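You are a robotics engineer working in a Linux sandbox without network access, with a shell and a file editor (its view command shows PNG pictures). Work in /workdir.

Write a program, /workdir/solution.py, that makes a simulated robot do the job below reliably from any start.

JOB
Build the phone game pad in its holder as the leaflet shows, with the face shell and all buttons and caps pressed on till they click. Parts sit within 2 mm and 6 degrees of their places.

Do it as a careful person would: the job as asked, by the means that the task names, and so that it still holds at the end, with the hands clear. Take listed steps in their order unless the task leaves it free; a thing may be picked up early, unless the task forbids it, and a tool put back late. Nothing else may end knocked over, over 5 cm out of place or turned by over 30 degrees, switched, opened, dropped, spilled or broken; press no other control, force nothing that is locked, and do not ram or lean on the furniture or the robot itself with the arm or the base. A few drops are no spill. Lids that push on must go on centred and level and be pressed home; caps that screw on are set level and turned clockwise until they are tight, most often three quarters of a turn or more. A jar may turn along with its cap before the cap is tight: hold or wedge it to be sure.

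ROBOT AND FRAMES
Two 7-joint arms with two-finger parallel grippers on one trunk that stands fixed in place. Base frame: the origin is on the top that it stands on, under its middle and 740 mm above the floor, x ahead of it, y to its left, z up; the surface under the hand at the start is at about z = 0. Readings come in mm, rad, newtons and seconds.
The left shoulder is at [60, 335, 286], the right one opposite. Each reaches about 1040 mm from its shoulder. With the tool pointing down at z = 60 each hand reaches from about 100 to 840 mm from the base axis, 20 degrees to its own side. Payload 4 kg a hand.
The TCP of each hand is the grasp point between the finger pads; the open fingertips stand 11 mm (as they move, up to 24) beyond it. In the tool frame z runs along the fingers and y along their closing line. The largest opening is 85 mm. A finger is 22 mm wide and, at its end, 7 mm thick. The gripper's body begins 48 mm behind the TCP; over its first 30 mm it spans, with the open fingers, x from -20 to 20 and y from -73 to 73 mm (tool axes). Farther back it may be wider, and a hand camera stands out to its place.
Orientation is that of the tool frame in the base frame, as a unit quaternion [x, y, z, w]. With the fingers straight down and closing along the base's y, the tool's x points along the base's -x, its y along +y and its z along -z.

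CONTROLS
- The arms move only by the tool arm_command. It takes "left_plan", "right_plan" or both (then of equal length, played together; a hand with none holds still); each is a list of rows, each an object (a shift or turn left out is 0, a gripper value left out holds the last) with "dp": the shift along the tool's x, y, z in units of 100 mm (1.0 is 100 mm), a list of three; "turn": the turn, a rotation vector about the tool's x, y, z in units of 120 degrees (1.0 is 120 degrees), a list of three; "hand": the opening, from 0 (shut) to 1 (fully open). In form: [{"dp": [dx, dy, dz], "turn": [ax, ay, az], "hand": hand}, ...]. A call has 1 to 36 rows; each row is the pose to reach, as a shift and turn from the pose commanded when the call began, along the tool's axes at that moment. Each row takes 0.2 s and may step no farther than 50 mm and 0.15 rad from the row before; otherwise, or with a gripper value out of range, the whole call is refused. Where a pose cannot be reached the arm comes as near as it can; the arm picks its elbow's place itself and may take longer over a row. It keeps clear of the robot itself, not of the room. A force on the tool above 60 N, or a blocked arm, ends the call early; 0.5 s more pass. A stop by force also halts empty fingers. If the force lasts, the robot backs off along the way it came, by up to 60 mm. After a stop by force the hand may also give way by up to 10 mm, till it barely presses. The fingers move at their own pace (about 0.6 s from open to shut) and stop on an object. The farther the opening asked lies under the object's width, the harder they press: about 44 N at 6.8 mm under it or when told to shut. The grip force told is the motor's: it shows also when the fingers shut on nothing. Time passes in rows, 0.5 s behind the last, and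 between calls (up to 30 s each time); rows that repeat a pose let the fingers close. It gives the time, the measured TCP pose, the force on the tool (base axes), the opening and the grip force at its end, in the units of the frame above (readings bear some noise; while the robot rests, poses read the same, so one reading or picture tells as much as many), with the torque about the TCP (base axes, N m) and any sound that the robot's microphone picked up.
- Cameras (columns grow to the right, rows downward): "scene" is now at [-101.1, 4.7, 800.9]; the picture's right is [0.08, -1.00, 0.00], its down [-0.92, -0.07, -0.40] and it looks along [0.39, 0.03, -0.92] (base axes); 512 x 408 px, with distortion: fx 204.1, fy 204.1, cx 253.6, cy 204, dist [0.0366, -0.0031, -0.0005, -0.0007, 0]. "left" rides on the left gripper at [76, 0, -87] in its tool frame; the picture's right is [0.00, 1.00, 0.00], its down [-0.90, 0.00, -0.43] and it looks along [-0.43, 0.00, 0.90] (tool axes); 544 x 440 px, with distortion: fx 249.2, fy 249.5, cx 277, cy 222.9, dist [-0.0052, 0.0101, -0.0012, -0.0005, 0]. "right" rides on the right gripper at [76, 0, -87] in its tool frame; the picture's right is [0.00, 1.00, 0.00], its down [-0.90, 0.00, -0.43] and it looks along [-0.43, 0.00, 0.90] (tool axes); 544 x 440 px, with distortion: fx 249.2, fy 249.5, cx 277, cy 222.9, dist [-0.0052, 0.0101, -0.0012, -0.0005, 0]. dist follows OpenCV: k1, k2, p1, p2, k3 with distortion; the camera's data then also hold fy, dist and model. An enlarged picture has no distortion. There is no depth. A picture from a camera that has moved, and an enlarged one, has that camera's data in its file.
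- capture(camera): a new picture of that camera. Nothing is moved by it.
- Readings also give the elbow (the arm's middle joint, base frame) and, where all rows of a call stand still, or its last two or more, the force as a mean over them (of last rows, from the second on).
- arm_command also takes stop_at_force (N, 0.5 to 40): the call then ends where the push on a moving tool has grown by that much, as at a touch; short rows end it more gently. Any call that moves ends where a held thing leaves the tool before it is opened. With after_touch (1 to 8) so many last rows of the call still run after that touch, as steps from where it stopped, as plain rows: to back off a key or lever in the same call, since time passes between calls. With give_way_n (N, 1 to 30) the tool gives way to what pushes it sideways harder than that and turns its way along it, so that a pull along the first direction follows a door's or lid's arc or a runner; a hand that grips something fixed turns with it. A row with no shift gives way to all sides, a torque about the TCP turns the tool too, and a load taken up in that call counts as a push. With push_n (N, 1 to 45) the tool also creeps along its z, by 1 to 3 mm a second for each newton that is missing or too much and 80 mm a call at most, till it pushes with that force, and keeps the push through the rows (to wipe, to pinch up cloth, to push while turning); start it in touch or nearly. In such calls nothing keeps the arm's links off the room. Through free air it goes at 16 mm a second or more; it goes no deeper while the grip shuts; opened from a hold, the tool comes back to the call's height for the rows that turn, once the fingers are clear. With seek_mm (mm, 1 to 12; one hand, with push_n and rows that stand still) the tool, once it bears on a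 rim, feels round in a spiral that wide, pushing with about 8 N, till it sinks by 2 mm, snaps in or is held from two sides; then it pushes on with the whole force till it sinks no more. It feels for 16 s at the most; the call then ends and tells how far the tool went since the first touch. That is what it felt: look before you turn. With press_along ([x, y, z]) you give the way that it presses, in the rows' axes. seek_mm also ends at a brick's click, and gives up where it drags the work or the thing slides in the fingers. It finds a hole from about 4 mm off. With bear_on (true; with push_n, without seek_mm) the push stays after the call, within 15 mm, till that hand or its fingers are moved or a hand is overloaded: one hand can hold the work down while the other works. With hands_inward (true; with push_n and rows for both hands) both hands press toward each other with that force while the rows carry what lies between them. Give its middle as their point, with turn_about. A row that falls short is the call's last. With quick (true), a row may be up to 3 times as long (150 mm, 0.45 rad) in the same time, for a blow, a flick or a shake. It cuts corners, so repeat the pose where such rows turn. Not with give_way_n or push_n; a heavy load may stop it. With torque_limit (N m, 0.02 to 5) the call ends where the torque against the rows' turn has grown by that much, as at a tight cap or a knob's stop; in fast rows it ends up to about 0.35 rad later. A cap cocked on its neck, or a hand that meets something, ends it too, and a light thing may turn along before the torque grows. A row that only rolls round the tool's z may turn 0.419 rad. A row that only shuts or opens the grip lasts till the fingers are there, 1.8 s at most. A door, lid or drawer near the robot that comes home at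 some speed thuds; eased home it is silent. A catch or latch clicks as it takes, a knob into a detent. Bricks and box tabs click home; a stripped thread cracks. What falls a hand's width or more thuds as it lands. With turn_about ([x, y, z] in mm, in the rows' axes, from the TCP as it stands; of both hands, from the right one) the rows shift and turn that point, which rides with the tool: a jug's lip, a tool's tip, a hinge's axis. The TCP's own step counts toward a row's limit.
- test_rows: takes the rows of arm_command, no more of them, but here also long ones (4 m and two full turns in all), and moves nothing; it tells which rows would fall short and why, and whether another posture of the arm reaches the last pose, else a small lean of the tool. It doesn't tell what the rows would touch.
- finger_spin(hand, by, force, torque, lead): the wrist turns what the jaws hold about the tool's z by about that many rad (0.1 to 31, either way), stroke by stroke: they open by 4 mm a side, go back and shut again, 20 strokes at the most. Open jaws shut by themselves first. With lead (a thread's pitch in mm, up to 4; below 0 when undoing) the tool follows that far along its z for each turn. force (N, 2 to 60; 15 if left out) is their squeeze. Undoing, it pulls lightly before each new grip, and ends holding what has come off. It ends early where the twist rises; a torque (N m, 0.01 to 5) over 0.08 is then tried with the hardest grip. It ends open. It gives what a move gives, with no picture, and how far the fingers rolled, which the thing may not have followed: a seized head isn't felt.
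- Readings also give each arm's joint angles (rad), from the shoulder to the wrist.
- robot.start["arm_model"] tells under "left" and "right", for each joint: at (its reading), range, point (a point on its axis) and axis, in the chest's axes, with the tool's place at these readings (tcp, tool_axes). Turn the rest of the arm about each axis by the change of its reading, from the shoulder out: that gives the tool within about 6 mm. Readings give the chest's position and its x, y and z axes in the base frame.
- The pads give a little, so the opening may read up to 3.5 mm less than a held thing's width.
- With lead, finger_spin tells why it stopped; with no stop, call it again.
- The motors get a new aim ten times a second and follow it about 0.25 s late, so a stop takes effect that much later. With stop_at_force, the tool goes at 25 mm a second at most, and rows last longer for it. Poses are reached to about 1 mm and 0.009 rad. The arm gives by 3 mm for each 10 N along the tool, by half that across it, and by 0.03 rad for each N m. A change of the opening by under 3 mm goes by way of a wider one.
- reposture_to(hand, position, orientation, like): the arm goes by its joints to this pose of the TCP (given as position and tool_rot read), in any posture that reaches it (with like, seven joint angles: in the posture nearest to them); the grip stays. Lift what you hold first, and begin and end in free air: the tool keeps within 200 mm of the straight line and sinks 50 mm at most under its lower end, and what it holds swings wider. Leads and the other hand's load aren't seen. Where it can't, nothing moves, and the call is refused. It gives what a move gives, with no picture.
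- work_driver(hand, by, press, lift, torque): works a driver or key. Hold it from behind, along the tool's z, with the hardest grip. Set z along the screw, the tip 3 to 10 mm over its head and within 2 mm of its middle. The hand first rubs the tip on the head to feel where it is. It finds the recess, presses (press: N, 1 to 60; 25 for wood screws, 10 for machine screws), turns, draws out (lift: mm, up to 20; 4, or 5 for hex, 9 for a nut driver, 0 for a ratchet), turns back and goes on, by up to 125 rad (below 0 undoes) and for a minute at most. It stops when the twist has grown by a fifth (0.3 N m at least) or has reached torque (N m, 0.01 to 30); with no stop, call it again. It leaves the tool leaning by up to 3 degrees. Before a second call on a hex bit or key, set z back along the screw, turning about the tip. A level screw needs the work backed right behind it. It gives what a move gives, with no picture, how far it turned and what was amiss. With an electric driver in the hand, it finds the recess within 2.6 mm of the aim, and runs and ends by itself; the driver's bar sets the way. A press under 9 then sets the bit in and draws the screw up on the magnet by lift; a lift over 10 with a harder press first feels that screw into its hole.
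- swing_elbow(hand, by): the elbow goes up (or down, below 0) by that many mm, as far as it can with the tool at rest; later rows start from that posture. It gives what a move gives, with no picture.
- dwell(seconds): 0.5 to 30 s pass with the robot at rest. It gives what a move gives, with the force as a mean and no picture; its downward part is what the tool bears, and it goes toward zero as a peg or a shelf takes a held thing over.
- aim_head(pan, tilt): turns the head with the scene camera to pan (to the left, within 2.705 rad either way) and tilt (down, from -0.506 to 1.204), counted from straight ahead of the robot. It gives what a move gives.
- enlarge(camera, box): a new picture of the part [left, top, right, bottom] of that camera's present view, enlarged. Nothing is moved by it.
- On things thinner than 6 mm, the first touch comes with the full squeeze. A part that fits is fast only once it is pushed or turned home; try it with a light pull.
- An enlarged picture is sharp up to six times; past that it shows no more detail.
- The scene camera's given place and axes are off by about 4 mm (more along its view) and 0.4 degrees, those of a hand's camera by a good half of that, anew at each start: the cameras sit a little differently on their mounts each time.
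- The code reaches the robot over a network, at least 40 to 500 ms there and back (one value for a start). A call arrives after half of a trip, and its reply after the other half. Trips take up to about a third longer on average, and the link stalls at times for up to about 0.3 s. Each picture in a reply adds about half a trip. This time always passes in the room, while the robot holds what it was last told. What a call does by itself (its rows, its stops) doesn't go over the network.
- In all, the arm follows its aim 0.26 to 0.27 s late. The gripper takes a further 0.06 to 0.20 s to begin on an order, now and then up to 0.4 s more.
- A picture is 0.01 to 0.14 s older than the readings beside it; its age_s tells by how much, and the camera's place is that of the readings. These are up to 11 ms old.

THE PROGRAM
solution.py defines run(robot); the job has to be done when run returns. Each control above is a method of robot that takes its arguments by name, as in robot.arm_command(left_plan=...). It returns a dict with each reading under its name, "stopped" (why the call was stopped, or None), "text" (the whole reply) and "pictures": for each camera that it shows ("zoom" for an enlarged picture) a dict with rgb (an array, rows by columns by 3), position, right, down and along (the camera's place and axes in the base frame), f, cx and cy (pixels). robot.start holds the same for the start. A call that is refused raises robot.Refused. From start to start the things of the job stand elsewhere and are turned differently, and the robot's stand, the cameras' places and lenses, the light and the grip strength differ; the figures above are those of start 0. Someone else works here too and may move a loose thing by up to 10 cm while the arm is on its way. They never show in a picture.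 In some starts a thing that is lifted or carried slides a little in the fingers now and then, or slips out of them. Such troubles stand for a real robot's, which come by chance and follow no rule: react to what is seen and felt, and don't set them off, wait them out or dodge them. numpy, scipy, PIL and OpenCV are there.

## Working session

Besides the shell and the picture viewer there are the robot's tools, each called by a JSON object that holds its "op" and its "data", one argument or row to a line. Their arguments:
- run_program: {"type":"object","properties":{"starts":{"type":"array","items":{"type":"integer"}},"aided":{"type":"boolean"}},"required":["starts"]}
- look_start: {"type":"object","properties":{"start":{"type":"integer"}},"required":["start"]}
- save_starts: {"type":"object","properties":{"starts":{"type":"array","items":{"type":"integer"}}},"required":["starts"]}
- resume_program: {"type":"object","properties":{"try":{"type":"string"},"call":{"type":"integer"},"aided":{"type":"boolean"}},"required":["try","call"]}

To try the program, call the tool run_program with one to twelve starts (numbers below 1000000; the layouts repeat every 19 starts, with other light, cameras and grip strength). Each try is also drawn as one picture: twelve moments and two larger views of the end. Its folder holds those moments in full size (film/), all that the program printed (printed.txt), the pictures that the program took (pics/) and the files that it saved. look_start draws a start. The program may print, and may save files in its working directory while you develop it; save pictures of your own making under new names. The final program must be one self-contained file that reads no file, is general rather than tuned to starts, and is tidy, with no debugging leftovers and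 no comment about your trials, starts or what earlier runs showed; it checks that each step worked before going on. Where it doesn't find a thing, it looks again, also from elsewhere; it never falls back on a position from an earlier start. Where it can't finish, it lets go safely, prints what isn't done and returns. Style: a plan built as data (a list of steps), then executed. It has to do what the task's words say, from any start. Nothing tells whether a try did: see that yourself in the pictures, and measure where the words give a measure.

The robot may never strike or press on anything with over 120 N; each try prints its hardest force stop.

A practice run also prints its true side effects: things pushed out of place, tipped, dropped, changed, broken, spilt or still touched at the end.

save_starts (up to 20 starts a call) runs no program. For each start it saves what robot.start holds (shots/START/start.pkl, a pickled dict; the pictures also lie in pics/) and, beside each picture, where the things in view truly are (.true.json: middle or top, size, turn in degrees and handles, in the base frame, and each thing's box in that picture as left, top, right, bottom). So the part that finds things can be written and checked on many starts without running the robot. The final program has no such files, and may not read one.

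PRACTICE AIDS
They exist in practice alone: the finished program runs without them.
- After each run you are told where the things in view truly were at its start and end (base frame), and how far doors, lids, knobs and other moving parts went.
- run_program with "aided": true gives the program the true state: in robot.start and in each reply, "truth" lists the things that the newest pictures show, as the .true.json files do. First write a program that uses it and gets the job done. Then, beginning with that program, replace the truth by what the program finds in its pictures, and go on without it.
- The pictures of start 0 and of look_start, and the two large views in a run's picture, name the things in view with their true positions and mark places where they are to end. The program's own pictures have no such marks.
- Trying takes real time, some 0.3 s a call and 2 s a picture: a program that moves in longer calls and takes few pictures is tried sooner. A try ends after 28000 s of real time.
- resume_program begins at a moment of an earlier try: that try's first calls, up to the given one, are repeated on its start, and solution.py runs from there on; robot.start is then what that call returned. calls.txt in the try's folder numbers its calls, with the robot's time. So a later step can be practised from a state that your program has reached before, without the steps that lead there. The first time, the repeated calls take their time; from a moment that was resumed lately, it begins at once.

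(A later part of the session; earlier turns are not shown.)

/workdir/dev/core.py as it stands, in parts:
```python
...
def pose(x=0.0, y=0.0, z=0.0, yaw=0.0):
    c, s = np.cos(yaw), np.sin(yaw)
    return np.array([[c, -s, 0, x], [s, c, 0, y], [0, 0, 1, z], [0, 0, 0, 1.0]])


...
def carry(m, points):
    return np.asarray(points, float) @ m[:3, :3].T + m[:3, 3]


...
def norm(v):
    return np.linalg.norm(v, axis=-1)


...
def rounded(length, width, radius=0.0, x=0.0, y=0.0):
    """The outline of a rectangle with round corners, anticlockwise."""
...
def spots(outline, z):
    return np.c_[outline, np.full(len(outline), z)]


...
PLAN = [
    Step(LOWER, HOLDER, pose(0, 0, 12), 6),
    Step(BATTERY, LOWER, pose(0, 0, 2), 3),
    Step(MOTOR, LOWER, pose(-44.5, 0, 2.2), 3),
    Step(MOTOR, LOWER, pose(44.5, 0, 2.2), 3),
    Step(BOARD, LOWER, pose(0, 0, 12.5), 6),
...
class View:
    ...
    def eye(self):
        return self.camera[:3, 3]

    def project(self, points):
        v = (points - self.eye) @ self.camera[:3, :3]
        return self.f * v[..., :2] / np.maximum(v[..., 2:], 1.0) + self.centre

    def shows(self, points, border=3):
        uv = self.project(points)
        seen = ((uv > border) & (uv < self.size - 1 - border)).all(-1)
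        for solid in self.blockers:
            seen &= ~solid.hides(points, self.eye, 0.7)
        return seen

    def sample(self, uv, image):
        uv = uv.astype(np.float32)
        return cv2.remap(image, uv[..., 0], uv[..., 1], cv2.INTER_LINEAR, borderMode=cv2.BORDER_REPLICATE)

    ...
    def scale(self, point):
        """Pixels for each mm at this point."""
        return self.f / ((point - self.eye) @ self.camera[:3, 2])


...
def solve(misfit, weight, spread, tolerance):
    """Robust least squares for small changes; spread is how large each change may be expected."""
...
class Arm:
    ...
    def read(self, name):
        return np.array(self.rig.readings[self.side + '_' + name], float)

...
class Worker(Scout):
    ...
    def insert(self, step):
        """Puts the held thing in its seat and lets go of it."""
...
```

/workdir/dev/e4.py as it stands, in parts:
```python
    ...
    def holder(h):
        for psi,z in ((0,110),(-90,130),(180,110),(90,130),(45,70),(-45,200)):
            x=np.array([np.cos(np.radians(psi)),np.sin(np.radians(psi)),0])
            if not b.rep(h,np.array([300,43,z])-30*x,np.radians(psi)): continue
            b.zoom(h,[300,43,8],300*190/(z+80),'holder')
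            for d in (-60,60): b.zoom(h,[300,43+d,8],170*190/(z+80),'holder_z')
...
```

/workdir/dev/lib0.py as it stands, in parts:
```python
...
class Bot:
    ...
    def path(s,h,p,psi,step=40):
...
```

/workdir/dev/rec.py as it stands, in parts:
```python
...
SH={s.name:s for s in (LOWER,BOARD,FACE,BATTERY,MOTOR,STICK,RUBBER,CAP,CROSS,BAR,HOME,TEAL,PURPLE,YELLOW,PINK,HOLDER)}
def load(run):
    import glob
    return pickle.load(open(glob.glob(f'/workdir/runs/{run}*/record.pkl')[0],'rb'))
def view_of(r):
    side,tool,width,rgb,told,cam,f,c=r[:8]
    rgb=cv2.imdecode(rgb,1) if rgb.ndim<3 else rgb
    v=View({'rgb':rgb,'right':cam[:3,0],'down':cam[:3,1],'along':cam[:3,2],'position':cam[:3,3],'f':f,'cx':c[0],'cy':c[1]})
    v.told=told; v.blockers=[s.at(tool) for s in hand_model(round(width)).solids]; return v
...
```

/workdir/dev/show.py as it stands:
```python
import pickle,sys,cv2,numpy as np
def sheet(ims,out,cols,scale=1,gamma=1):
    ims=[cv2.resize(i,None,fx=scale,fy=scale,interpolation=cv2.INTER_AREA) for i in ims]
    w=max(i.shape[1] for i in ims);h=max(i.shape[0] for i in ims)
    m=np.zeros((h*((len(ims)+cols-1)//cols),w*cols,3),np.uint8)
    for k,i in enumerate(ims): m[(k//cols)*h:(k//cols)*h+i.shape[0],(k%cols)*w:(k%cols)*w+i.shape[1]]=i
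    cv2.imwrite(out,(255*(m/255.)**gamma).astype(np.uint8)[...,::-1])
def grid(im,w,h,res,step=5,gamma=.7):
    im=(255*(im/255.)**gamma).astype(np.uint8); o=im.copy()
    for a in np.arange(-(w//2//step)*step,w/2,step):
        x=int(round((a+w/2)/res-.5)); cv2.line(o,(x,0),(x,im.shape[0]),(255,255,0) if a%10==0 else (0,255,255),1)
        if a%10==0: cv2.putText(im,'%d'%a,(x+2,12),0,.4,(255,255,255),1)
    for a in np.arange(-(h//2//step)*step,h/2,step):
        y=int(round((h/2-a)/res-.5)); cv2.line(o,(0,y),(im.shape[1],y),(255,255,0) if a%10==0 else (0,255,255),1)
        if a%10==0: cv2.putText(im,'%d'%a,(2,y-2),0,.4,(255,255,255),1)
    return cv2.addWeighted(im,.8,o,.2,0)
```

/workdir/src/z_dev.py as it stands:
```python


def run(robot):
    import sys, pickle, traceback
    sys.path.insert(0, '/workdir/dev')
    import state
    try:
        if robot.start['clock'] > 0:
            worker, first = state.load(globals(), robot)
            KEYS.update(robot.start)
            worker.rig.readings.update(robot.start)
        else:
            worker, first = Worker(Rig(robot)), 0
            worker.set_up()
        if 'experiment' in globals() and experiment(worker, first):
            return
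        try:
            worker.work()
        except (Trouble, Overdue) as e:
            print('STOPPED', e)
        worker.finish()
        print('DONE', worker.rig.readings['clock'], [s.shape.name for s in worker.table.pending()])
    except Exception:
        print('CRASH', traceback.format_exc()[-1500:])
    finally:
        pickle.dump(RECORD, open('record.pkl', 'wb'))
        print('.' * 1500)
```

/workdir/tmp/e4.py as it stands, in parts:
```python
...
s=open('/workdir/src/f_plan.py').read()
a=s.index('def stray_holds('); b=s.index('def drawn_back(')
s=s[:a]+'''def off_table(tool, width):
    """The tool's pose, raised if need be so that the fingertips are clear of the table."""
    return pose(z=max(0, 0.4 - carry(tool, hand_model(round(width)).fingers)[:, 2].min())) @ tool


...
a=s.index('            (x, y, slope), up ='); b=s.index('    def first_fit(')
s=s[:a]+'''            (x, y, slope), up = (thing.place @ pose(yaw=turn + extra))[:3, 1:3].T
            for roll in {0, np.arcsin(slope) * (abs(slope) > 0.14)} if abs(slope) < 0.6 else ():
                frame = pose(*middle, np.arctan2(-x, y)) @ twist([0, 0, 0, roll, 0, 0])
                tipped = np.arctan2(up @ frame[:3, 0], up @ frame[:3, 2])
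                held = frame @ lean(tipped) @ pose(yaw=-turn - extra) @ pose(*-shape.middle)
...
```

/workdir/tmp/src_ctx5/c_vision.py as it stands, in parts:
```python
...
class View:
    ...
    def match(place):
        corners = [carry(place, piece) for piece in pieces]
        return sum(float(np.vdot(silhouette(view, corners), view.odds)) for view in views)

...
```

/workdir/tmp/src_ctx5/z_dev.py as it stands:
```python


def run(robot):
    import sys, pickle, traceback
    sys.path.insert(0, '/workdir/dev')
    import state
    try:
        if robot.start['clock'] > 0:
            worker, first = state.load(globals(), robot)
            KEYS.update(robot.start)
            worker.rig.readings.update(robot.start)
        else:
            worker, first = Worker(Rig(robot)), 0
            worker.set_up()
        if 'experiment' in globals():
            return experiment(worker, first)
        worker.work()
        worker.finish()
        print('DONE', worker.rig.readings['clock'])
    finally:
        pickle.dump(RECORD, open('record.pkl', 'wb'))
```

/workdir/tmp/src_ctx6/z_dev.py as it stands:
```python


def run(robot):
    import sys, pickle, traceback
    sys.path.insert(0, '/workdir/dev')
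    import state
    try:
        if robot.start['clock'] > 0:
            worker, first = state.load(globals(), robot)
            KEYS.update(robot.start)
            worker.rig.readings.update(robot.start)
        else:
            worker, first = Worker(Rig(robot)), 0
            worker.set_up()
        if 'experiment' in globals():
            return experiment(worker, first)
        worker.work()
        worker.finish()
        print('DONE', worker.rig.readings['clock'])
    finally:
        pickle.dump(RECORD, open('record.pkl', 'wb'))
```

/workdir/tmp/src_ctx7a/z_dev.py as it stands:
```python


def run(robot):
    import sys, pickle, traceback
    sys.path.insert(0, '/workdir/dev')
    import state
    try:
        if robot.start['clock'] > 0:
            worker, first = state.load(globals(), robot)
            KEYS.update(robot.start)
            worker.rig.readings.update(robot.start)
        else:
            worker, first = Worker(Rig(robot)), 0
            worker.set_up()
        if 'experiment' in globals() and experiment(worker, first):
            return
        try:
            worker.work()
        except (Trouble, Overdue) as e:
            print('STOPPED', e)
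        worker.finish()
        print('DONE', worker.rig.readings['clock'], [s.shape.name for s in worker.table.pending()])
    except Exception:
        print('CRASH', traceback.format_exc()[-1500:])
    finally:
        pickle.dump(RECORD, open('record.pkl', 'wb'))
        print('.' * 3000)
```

View /workdir/tmp/rec.png

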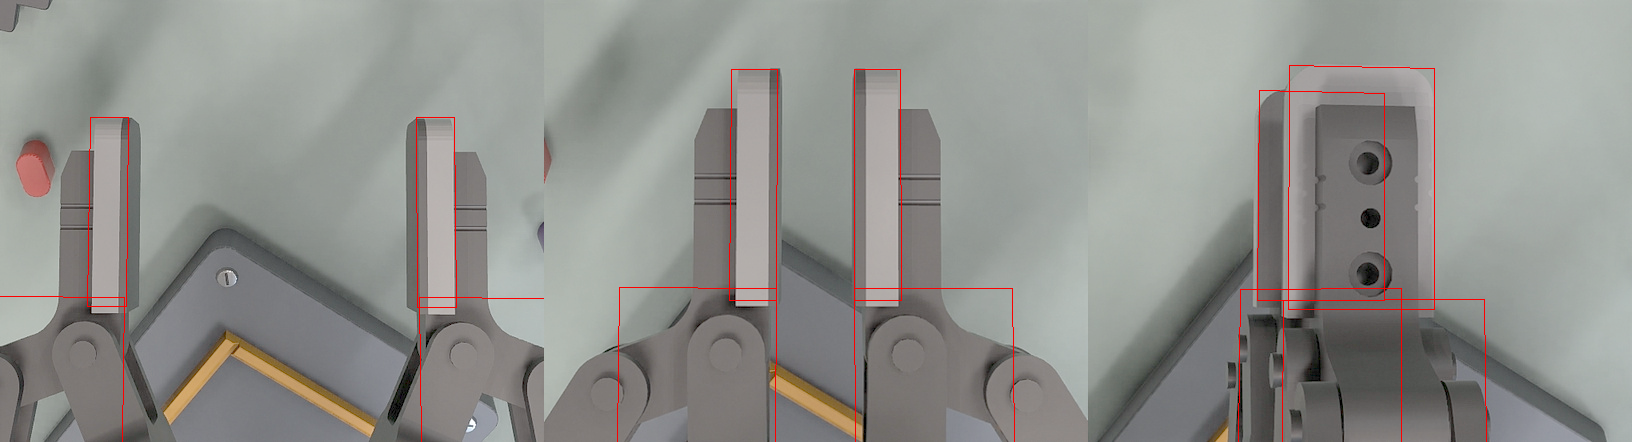

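```bash
cd /workdir
grep -rh -o '"name": "[a-z]* rest"[^}]*' shots/*/pics/*scene*.true.json 2>/dev/null | head -2 | cut -c1-300; python3 - <<'E'
import json,glob
seen=set()
for f in glob.glob('/workdir/**/*.true.json',recursive=True)[:400]:
    d=json.load(open(f)); L=d if isinstance(d,list) else next((v for v in d.values() if isinstance(v,list)),[])
    for t in L:
        if isinstance(t,dict) and t.get('name') not in seen: seen.add(t.get('name')); print(t.get('name'),t.get('size'))
E
python3 - <<'E'
import sys; sys.path.insert(0,'/workdir/dev')
from rec import *
import re
ims=[]
for run,P,half in (('020_start58',pose(383,263,0,np.radians(-84)),(85,45)),('019_start58',pose(431,420,0,np.radians(-122)),(85,45)),('019_start27',pose(405,325.3,0,np.radians(-75)),(85,45))):
    R=load(run); best=[]
    for k,r in enumerate(R):
        v=view_of(r); pts=carry(P,spots(rounded(100,40),5)); s=v.shows(pts).mean()
        if s>0.7: best.append((k,v,s))
    print(run,[(k,round(s,1),round(v.scale(P[:3,3]),1)) for k,v,s in best])
E
```

```text
lower shell [140.0, 60.0, 18.0]
pad battery [42.0, 28.0, 8.0]
circuit board [135.0, 55.0, 7.0]
rumble motor [12.0, 24.0, 10.0]
stick module [16.0, 16.0, 16.0]
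contact rubber [33.0, 33.0, 5.0]
face shell [140.0, 60.0, 16.0]
shoulder bar [22.0, 6.0, 12.0]
thumb cap [18.0, 18.0, 15.0]
direction cross [25.0, 25.0, 15.0]
play button [10.0, 10.0, 12.0]
home button [14.0, 8.0, 11.0]
leaflet [420.0, 193.0, 265.0]
020_start58 [(14, np.float64(1.0), np.float64(2.5)), (15, np.float64(1.0), np.float64(2.5)), (16, np.float64(1.0), np.float64(2.5)), (17, np.float64(1.0), np.float64(2.5)), (18, np.float64(1.0), np.float64(2.6)), (19, np.float64(1.0), np.float64(2.5)), (20, np.float64(1.0), np.float64(2.5)), (21, np.float64(1.0), np.float64(2.5)), (22, np.float64(1.0), np.float64(2.5))]
019_start58 [(46, np.float64(1.0), np.float64(1.8)), (47, np.float64(1.0), np.float64(1.6)), (48, np.float64(1.0), np.float64(1.7))]
019_start27 [(32, np.float64(1.0), np.float64(1.5)), (33, np.float64(1.0), np.float64(1.8)), (34, np.float64(1.0), np.float64(1.8)), (41, np.float64(1.0), np.float64(2.5)), (42, np.float64(1.0), np.float64(1.7)), (43, np.float64(1.0), np.float64(1.7)), (44, np.float64(1.0), np.float64(1.7)), (45, np.float64(1.0), np.float64(2.4)), (46, np.float64(1.0), np.float64(2.6)), (47, np.float64(1.0), np.float64(2.5)), (48, np.float64(1.0), np.float64(2.4)), (49, np.float64(1.0), np.float64(2.7)), (50, np.float64(1.0), np.float64(2.5)), (51, np.float64(1.0), np.float64(2.4)), (52, np.float64(1.0), np.float64(2.6)), (53, np.float64(1.0), np.float64(2.5)), (54, np.float64(1.0), np.float64(2.4)), (55, np.float64(1.0), np.float64(2.6)), (56, np.float64(1.0), np.float64(2.5)), (57, np.float64(1.0), np.float64(2.4)), (58, np.float64(1.0), np.float64(2.6)), (59, np.float64(1.0), np.float64(2.5)), (60, np.float64(1.0), np.float64(2.4)), (61, np.float64(1.0), np.float64(2.6)), (62, np.float64(1.0), np.float64(2.5)), (63, np.float64(1.0), np.float64(2.4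)), (64, np.float64(1.0), np.float64(2.6)), (65, np.float64(1.0), np.float64(2.5)), (66, np.float64(1.0), np.float64(2.4)), (67, np.float64(1.0), np.float64(2.6)), (68, np.float64(1.0), np.float64(2.5)), (69, np.float64(1.0), np.float64(2.4)), (70, np.float64(1.0), np.float64(2.6)), (71, np.float64(1.0), np.float64(2.5)), (72, np.float64(1.0), np.float64(2.4)), (73, np.float64(1.0), np.float64(2.6)), (74, np.float64(1.0), np.float64(2.5)), (75, np.float64(1.0), np.float64(2.4)), (76, np.float64(1.0), np.float64(2.6)), (77, np.float64(1.0), np.float64(2.5)), (78, np.float64(1.0), np.float64(2.4)), (79, np.float64(1.0), np.float64(2.6)), (80, np.float64(1.0), np.float64(2.5)), (81, np.float64(1.0), np.float64(2.4)), (82, np.float64(1.0), np.float64(2.6)), (83, np.float64(1.0), np.float64(2.5)), (84, np.float64(1.0), np.float64(2.4)), (85, np.float64(1.0), np.float64(2.6)), (86, np.float64(1.0), np.float64(2.5)), (87, np.float64(1.0), np.float64(2.4)), (88, np.float64(1.0), np.float64(2.6)), (89, np.float64(1.0), np.float64(2.5)), (90, np.float64(1.0), np.float64(2.4)), (91, np.float64(1.0), np.float64(2.6)), (92, np.float64(1.0), np.float64(2.5)), (93, np.float64(1.0), np.float64(2.4)), (94, np.float64(1.0), np.float64(2.6)), (95, np.float64(1.0), np.float64(2.5)), (96, np.float64(1.0), np.float64(2.4)), (97, np.float64(1.0), np.float64(2.6)), (98, np.float64(1.0), np.float64(2.5)), (99, np.float64(1.0), np.float64(2.4)), (100, np.float64(1.0), np.float64(2.6)), (101, np.float64(1.0), np.float64(2.5)), (102, np.float64(1.0), np.float64(2.4)), (103, np.float64(1.0), np.float64(2.6)), (104, np.float64(1.0), np.float64(2.5)), (105, np.float64(1.0), np.float64(2.4)), (106, np.float64(1.0), np.float64(2.6)), (107, np.float64(1.0), np.float64(2.5)), (108, np.float64(1.0), np.float64(2.4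)), (109, np.float64(1.0), np.float64(2.6)), (110, np.float64(1.0), np.float64(2.5)), (111, np.float64(1.0), np.float64(2.4)), (112, np.float64(1.0), np.float64(2.6)), (113, np.float64(1.0), np.float64(2.5)), (114, np.float64(1.0), np.float64(2.4)), (115, np.float64(1.0), np.float64(2.6)), (116, np.float64(1.0), np.float64(2.5))]
```

```bash
cd /workdir && python3 - <<'E'
import sys; sys.path.insert(0,'/workdir/dev')
from rec import *
from show import grid as gr
ims=[]
def ortho(v,P,z,w=150,h=80,res=0.28):
    xs=(np.arange(int(w/res))+.5)*res-w/2; ys=h/2-(np.arange(int(h/res))+.5)*res
    X,Y=np.meshgrid(xs,ys); uv=v.project(carry(P,np.dstack([X,Y,np.full_like(X,z)])))
    return gr(v.sample(uv,v.rgb),w,h,res,10,.5)
R=load('019_start58'); P=pose(431,420,0,np.radians(-122))
for k in (46,47,48): ims.append(ortho(view_of(R[k]),P,11))
R=load('019_start27'); P=pose(405,325.3,0,np.radians(-75))
for k in (45,46,47): ims.append(ortho(view_of(R[k]),P,11))
R=load('019_start36'); 
import re
l=[l for l in open('runs/019_start36/printed.txt') if 'inspect' in l and 'circuit' in l][0]; print(l)
x,y,z=map(float,re.findall(r'\[(.*?)\]',l)[0].split()); P=pose(x,y,0,np.radians(float(l.split(']')[1].split()[0])))
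c=sorted([(view_of(r).shows(carry(P,spots(rounded(130,50),5))).mean(),k) for k,r in enumerate(R[:45]) if k>int(l.split()[1])])[::-1][:3]; print(c)
for _,k in c: ims.append(ortho(view_of(R[k]),P,11))
sheet(ims,'tmp/rec.png',3)
E
```

```text
  inspect 34 circuit board [462.53 171.16  11.  ] -84.28 moved 0.37 share 0.93

[(np.float64(0.75), 36), (np.float64(0.75), 35), (np.float64(0.5), 37)]
```

View /workdir/tmp/rec.png

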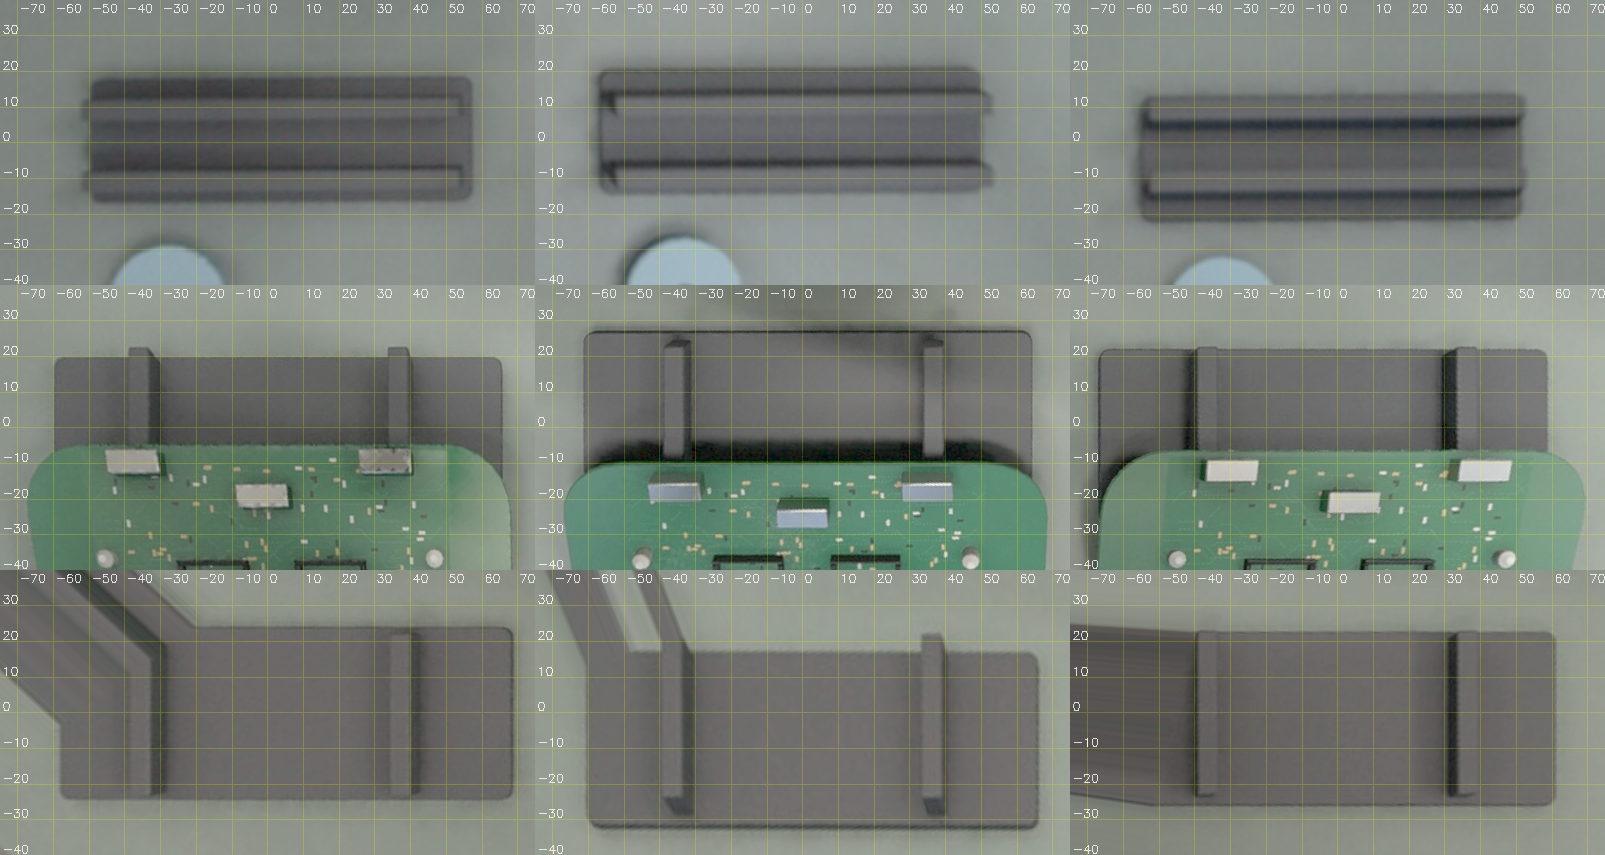

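```bash
cd /workdir && ls -la data/cases | head; du -sh data runs; df -h /workdir | tail -1; cat > dev/mkcases.py <<'E'
"""mkcases.py RUN: recorded multi-view looks -> data/cases/RUN_start.pkl (table state from the step's state pickle)"""
import sys,pickle,glob,re; sys.path.insert(0,'/workdir/dev')
from rec import *
import core,state
core.log=lambda *w:None
def pack(ss): return [dict(normals=s.normals,offsets=s.offsets,corners=s.corners,bounds=s.bounds) for s in ss]
num=lambda s:np.array(s.replace(',',' ').split(),float)
for d in sorted(glob.glob(f'/workdir/runs/{sys.argv[1]}_start*')):
    R=pickle.load(open(d+'/record.pkl','rb')); L=open(d+'/printed.txt').read().split('\n'); out=[]; seen=set(); T=None; recent=[]
    for i,l in enumerate(L):
        if l.startswith('---'): W=state.load(vars(core),None,d+'/state%s.pkl'%l.split()[1])[0]; T=W.table; step=int(l.split()[1])
        if 'SLIP at' in l:
            slip=num(re.findall(r'\[(.*?)\]',l)[0])
        m=re.match(r'  candidate (\d+) (\d+) ([a-z ]+) ([\d.]+) \[(.*?)\] tilt ([\d.]+) rating ([-\d.]+)',l)
        if m: k,n,name,reach,mid=int(m[1]),int(m[2]),m[3],float(m[4]),num(m[5])
        elif d.endswith('019_start43') and 'SLIP at [317.7' in l: k,n,name,reach,mid=84,3,'shoulder bar',125,None
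        else: continue
        if k in seen: continue
        seen.add(k); tr=next((x for x in L[i:i+4] if 'truth [' in x),None)
        truth=[(name,num(re.findall(r'\[(.*?)\]',tr)[0]),float(tr.split()[-1]))] if tr and m else []
        key=(name,reach>100,tuple(truth[0][1]) if truth else k)
        if recent.count(key)>=2: continue
        recent.append(key)
        vs=[view_of(r) for r in R[k:k+n]]; shape=SH[name]
        if reach==125: point=slip*[1,1,0]+[0,0,10]
        elif reach==110: point=T.holder[:3,3]+[0,0,25]
        else:
            A=sum(np.eye(3)-np.outer(r,r) for r in [v.camera[:3,:3]@np.r_[(v.size/2-v.centre)/v.f,1] for v in vs] for r in [r/norm(r)])
            b=sum((np.eye(3)-np.outer(r,r))@v.eye for v in vs for r in [v.camera[:3,:3]@np.r_[(v.size/2-v.centre)/v.f,1]] for r in [r/norm(r)])
            point=np.linalg.solve(A,b)
        loose=list(T.loose); own=[t for t in loose if t.shape is shape]
        arm=next(a for a in W.rig.arms if a.side==R[k][0])
        out.append(dict(shape=name,point=point,reach=reach,truth=truth,mat=arm.mat,holder=T.holder,step=step,old=(mid,float(m[6]),float(m[7])) if m else None,
            built=[(PLAN.index(s),p) for s,p in T.built.items()],loose=[(t.shape.name,t.place) for t in loose if t.shape is not shape],stands=pack(T.stands),
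            views=[dict(rgb=r[3],camera=r[5],f=r[6],centre=r[7],tool=r[1],width=r[2]) for r in R[k:k+n]]))
    pickle.dump(out,open('/workdir/data/cases/%s_%s.pkl'%(sys.argv[1],d.split('start')[-1]),'wb')); print(d[-12:],len(out))
E
python3 dev/mkcases.py 019; python3 - <<'E'
import pickle,glob,numpy as np
c=pickle.load(open(glob.glob('/workdir/data/cases/017*')[0],'rb'))[0]; print(c.keys(), c['views'][0].keys())
rows=[]
for f in sorted(glob.glob('/workdir/data/cases/019*')):
    for k,c in enumerate(pickle.load(open(f,'rb'))):
        if c['truth'] and c['old']:
            e=np.linalg.norm(c['old'][0]-c['truth'][0][1]); dt=abs(c['old'][1]-c['truth'][0][2])
            rows.append((c['shape'][:7],c['reach']>100,e<4.5 and dt<15,c['old'][2]))
for wide in (True,False):
  for ok in (True,False): print(wide,ok,sorted((r[3],r[0]) for r in rows if r[1]==wide and r[2]==ok)[:14] if ok else sorted((r[3],r[0]) for r in rows if r[1]==wide and r[2]==ok), sum(r[1]==wide and r[2]==ok for r in rows))
E
```

```text
total 19656
drwxr-xr-x 2 agent agent    4096 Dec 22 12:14 .
drwxr-xr-x 3 agent agent    4096 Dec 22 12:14 ..
-rw-r--r-- 1 agent agent  709637 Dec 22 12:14 016_20.pkl
-rw-r--r-- 1 agent agent  703492 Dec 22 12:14 016_21.pkl
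-rw-r--r-- 1 agent agent  681522 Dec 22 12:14 016_22.pkl
-rw-r--r-- 1 agent agent  717629 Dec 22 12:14 016_23.pkl
-rw-r--r-- 1 agent agent  685327 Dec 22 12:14 016_24.pkl
-rw-r--r-- 1 agent agent  713818 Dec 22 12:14 016_25.pkl
-rw-r--r-- 1 agent agent 2425705 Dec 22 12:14 017_20.pkl
347M	data
2.8G	runs
/dev/vda        252G  4.7G   77G   6% /
/019_start27 7
/019_start36 5
/019_start40 14
/019_start43 10
/019_start44 18
/019_start45 30
/019_start50 4
/019_start51 16
/019_start53 14
/019_start58 4
/019_start66 4
/019_start73 2
dict_keys(['shape', 'point', 'reach', 'mat', 'truth', 'tag', 'holder', 'built', 'fixed', 'dis', 'views']) dict_keys(['rgb', 'camera', 'f', 'centre', 'blockers'])
True True [(0.69, 'circuit'), (0.73, 'rumble '), (0.74, 'rumble '), (0.76, 'circuit'), (0.76, 'rumble '), (0.77, 'circuit'), (0.77, 'circuit'), (0.79, 'rumble '), (0.79, 'rumble '), (0.79, 'rumble '), (0.8, 'circuit'), (0.82, 'rumble '), (0.82, 'rumble '), (0.83, 'stick m')] 33
True False [(0.38, 'directi'), (0.52, 'rumble '), (0.52, 'rumble '), (0.79, 'battery'), (0.94, 'teal bu'), (0.97, 'purple '), (1.06, 'contact'), (1.15, 'contact'), (1.15, 'contact')] 9
False True [(0.67, 'rumble '), (0.68, 'circuit'), (0.69, 'directi'), (0.7, 'directi'), (0.7, 'rumble '), (0.7, 'rumble '), (0.7, 'rumble '), (0.71, 'circuit'), (0.71, 'contact'), (0.72, 'circuit'), (0.72, 'rumble '), (0.72, 'rumble '), (0.72, 'rumble '), (0.73, 'contact')] 72
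False False [(0.5, 'rumble '), (0.53, 'rumble '), (0.6, 'rumble '), (0.61, 'rumble '), (0.8, 'battery'), (0.81, 'contact'), (0.85, 'teal bu'), (0.86, 'battery'), (0.9, 'teal bu'), (0.92, 'contact'), (0.93, 'contact'), (0.93, 'teal bu'), (0.97, 'contact')] 13
```

```bash
cd /workdir; cat build.sh; wc -l src/*.py
```

```text
#!/bin/bash
# build.sh [final | extra.py]: dev/core.py always has the #D lines; solution.py has them (and the dev driver) unless "final"
cd /workdir; cat src/[a-y]_*.py > dev/core.py
if [ "$1" = final ]; then grep -v '#D$' dev/core.py | python3 -c "
import sys,re
s=sys.stdin.read(); s=re.sub(r'\n{4,}','\n\n\n',s); print(s.rstrip())" > solution.py
else cat dev/core.py src/z_dev.py $1 > solution.py; fi
   231 src/a_head.py
   209 src/b_parts.py
   429 src/c_vision.py
   252 src/d_robot.py
   145 src/e_table.py
   295 src/f_plan.py
   532 src/g_work.py
    27 src/z_dev.py
  2120 total
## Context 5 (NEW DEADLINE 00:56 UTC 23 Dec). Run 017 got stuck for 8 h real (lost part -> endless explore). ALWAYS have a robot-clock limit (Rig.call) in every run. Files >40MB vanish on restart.
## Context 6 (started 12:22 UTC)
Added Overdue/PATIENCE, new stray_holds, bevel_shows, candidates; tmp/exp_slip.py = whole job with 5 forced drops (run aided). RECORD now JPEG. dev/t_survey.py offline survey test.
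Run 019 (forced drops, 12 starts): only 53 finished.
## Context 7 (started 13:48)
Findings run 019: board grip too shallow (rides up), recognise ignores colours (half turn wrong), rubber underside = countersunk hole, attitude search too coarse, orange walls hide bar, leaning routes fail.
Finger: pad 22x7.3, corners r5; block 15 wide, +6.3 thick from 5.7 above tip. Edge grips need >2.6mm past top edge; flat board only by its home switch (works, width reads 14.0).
```

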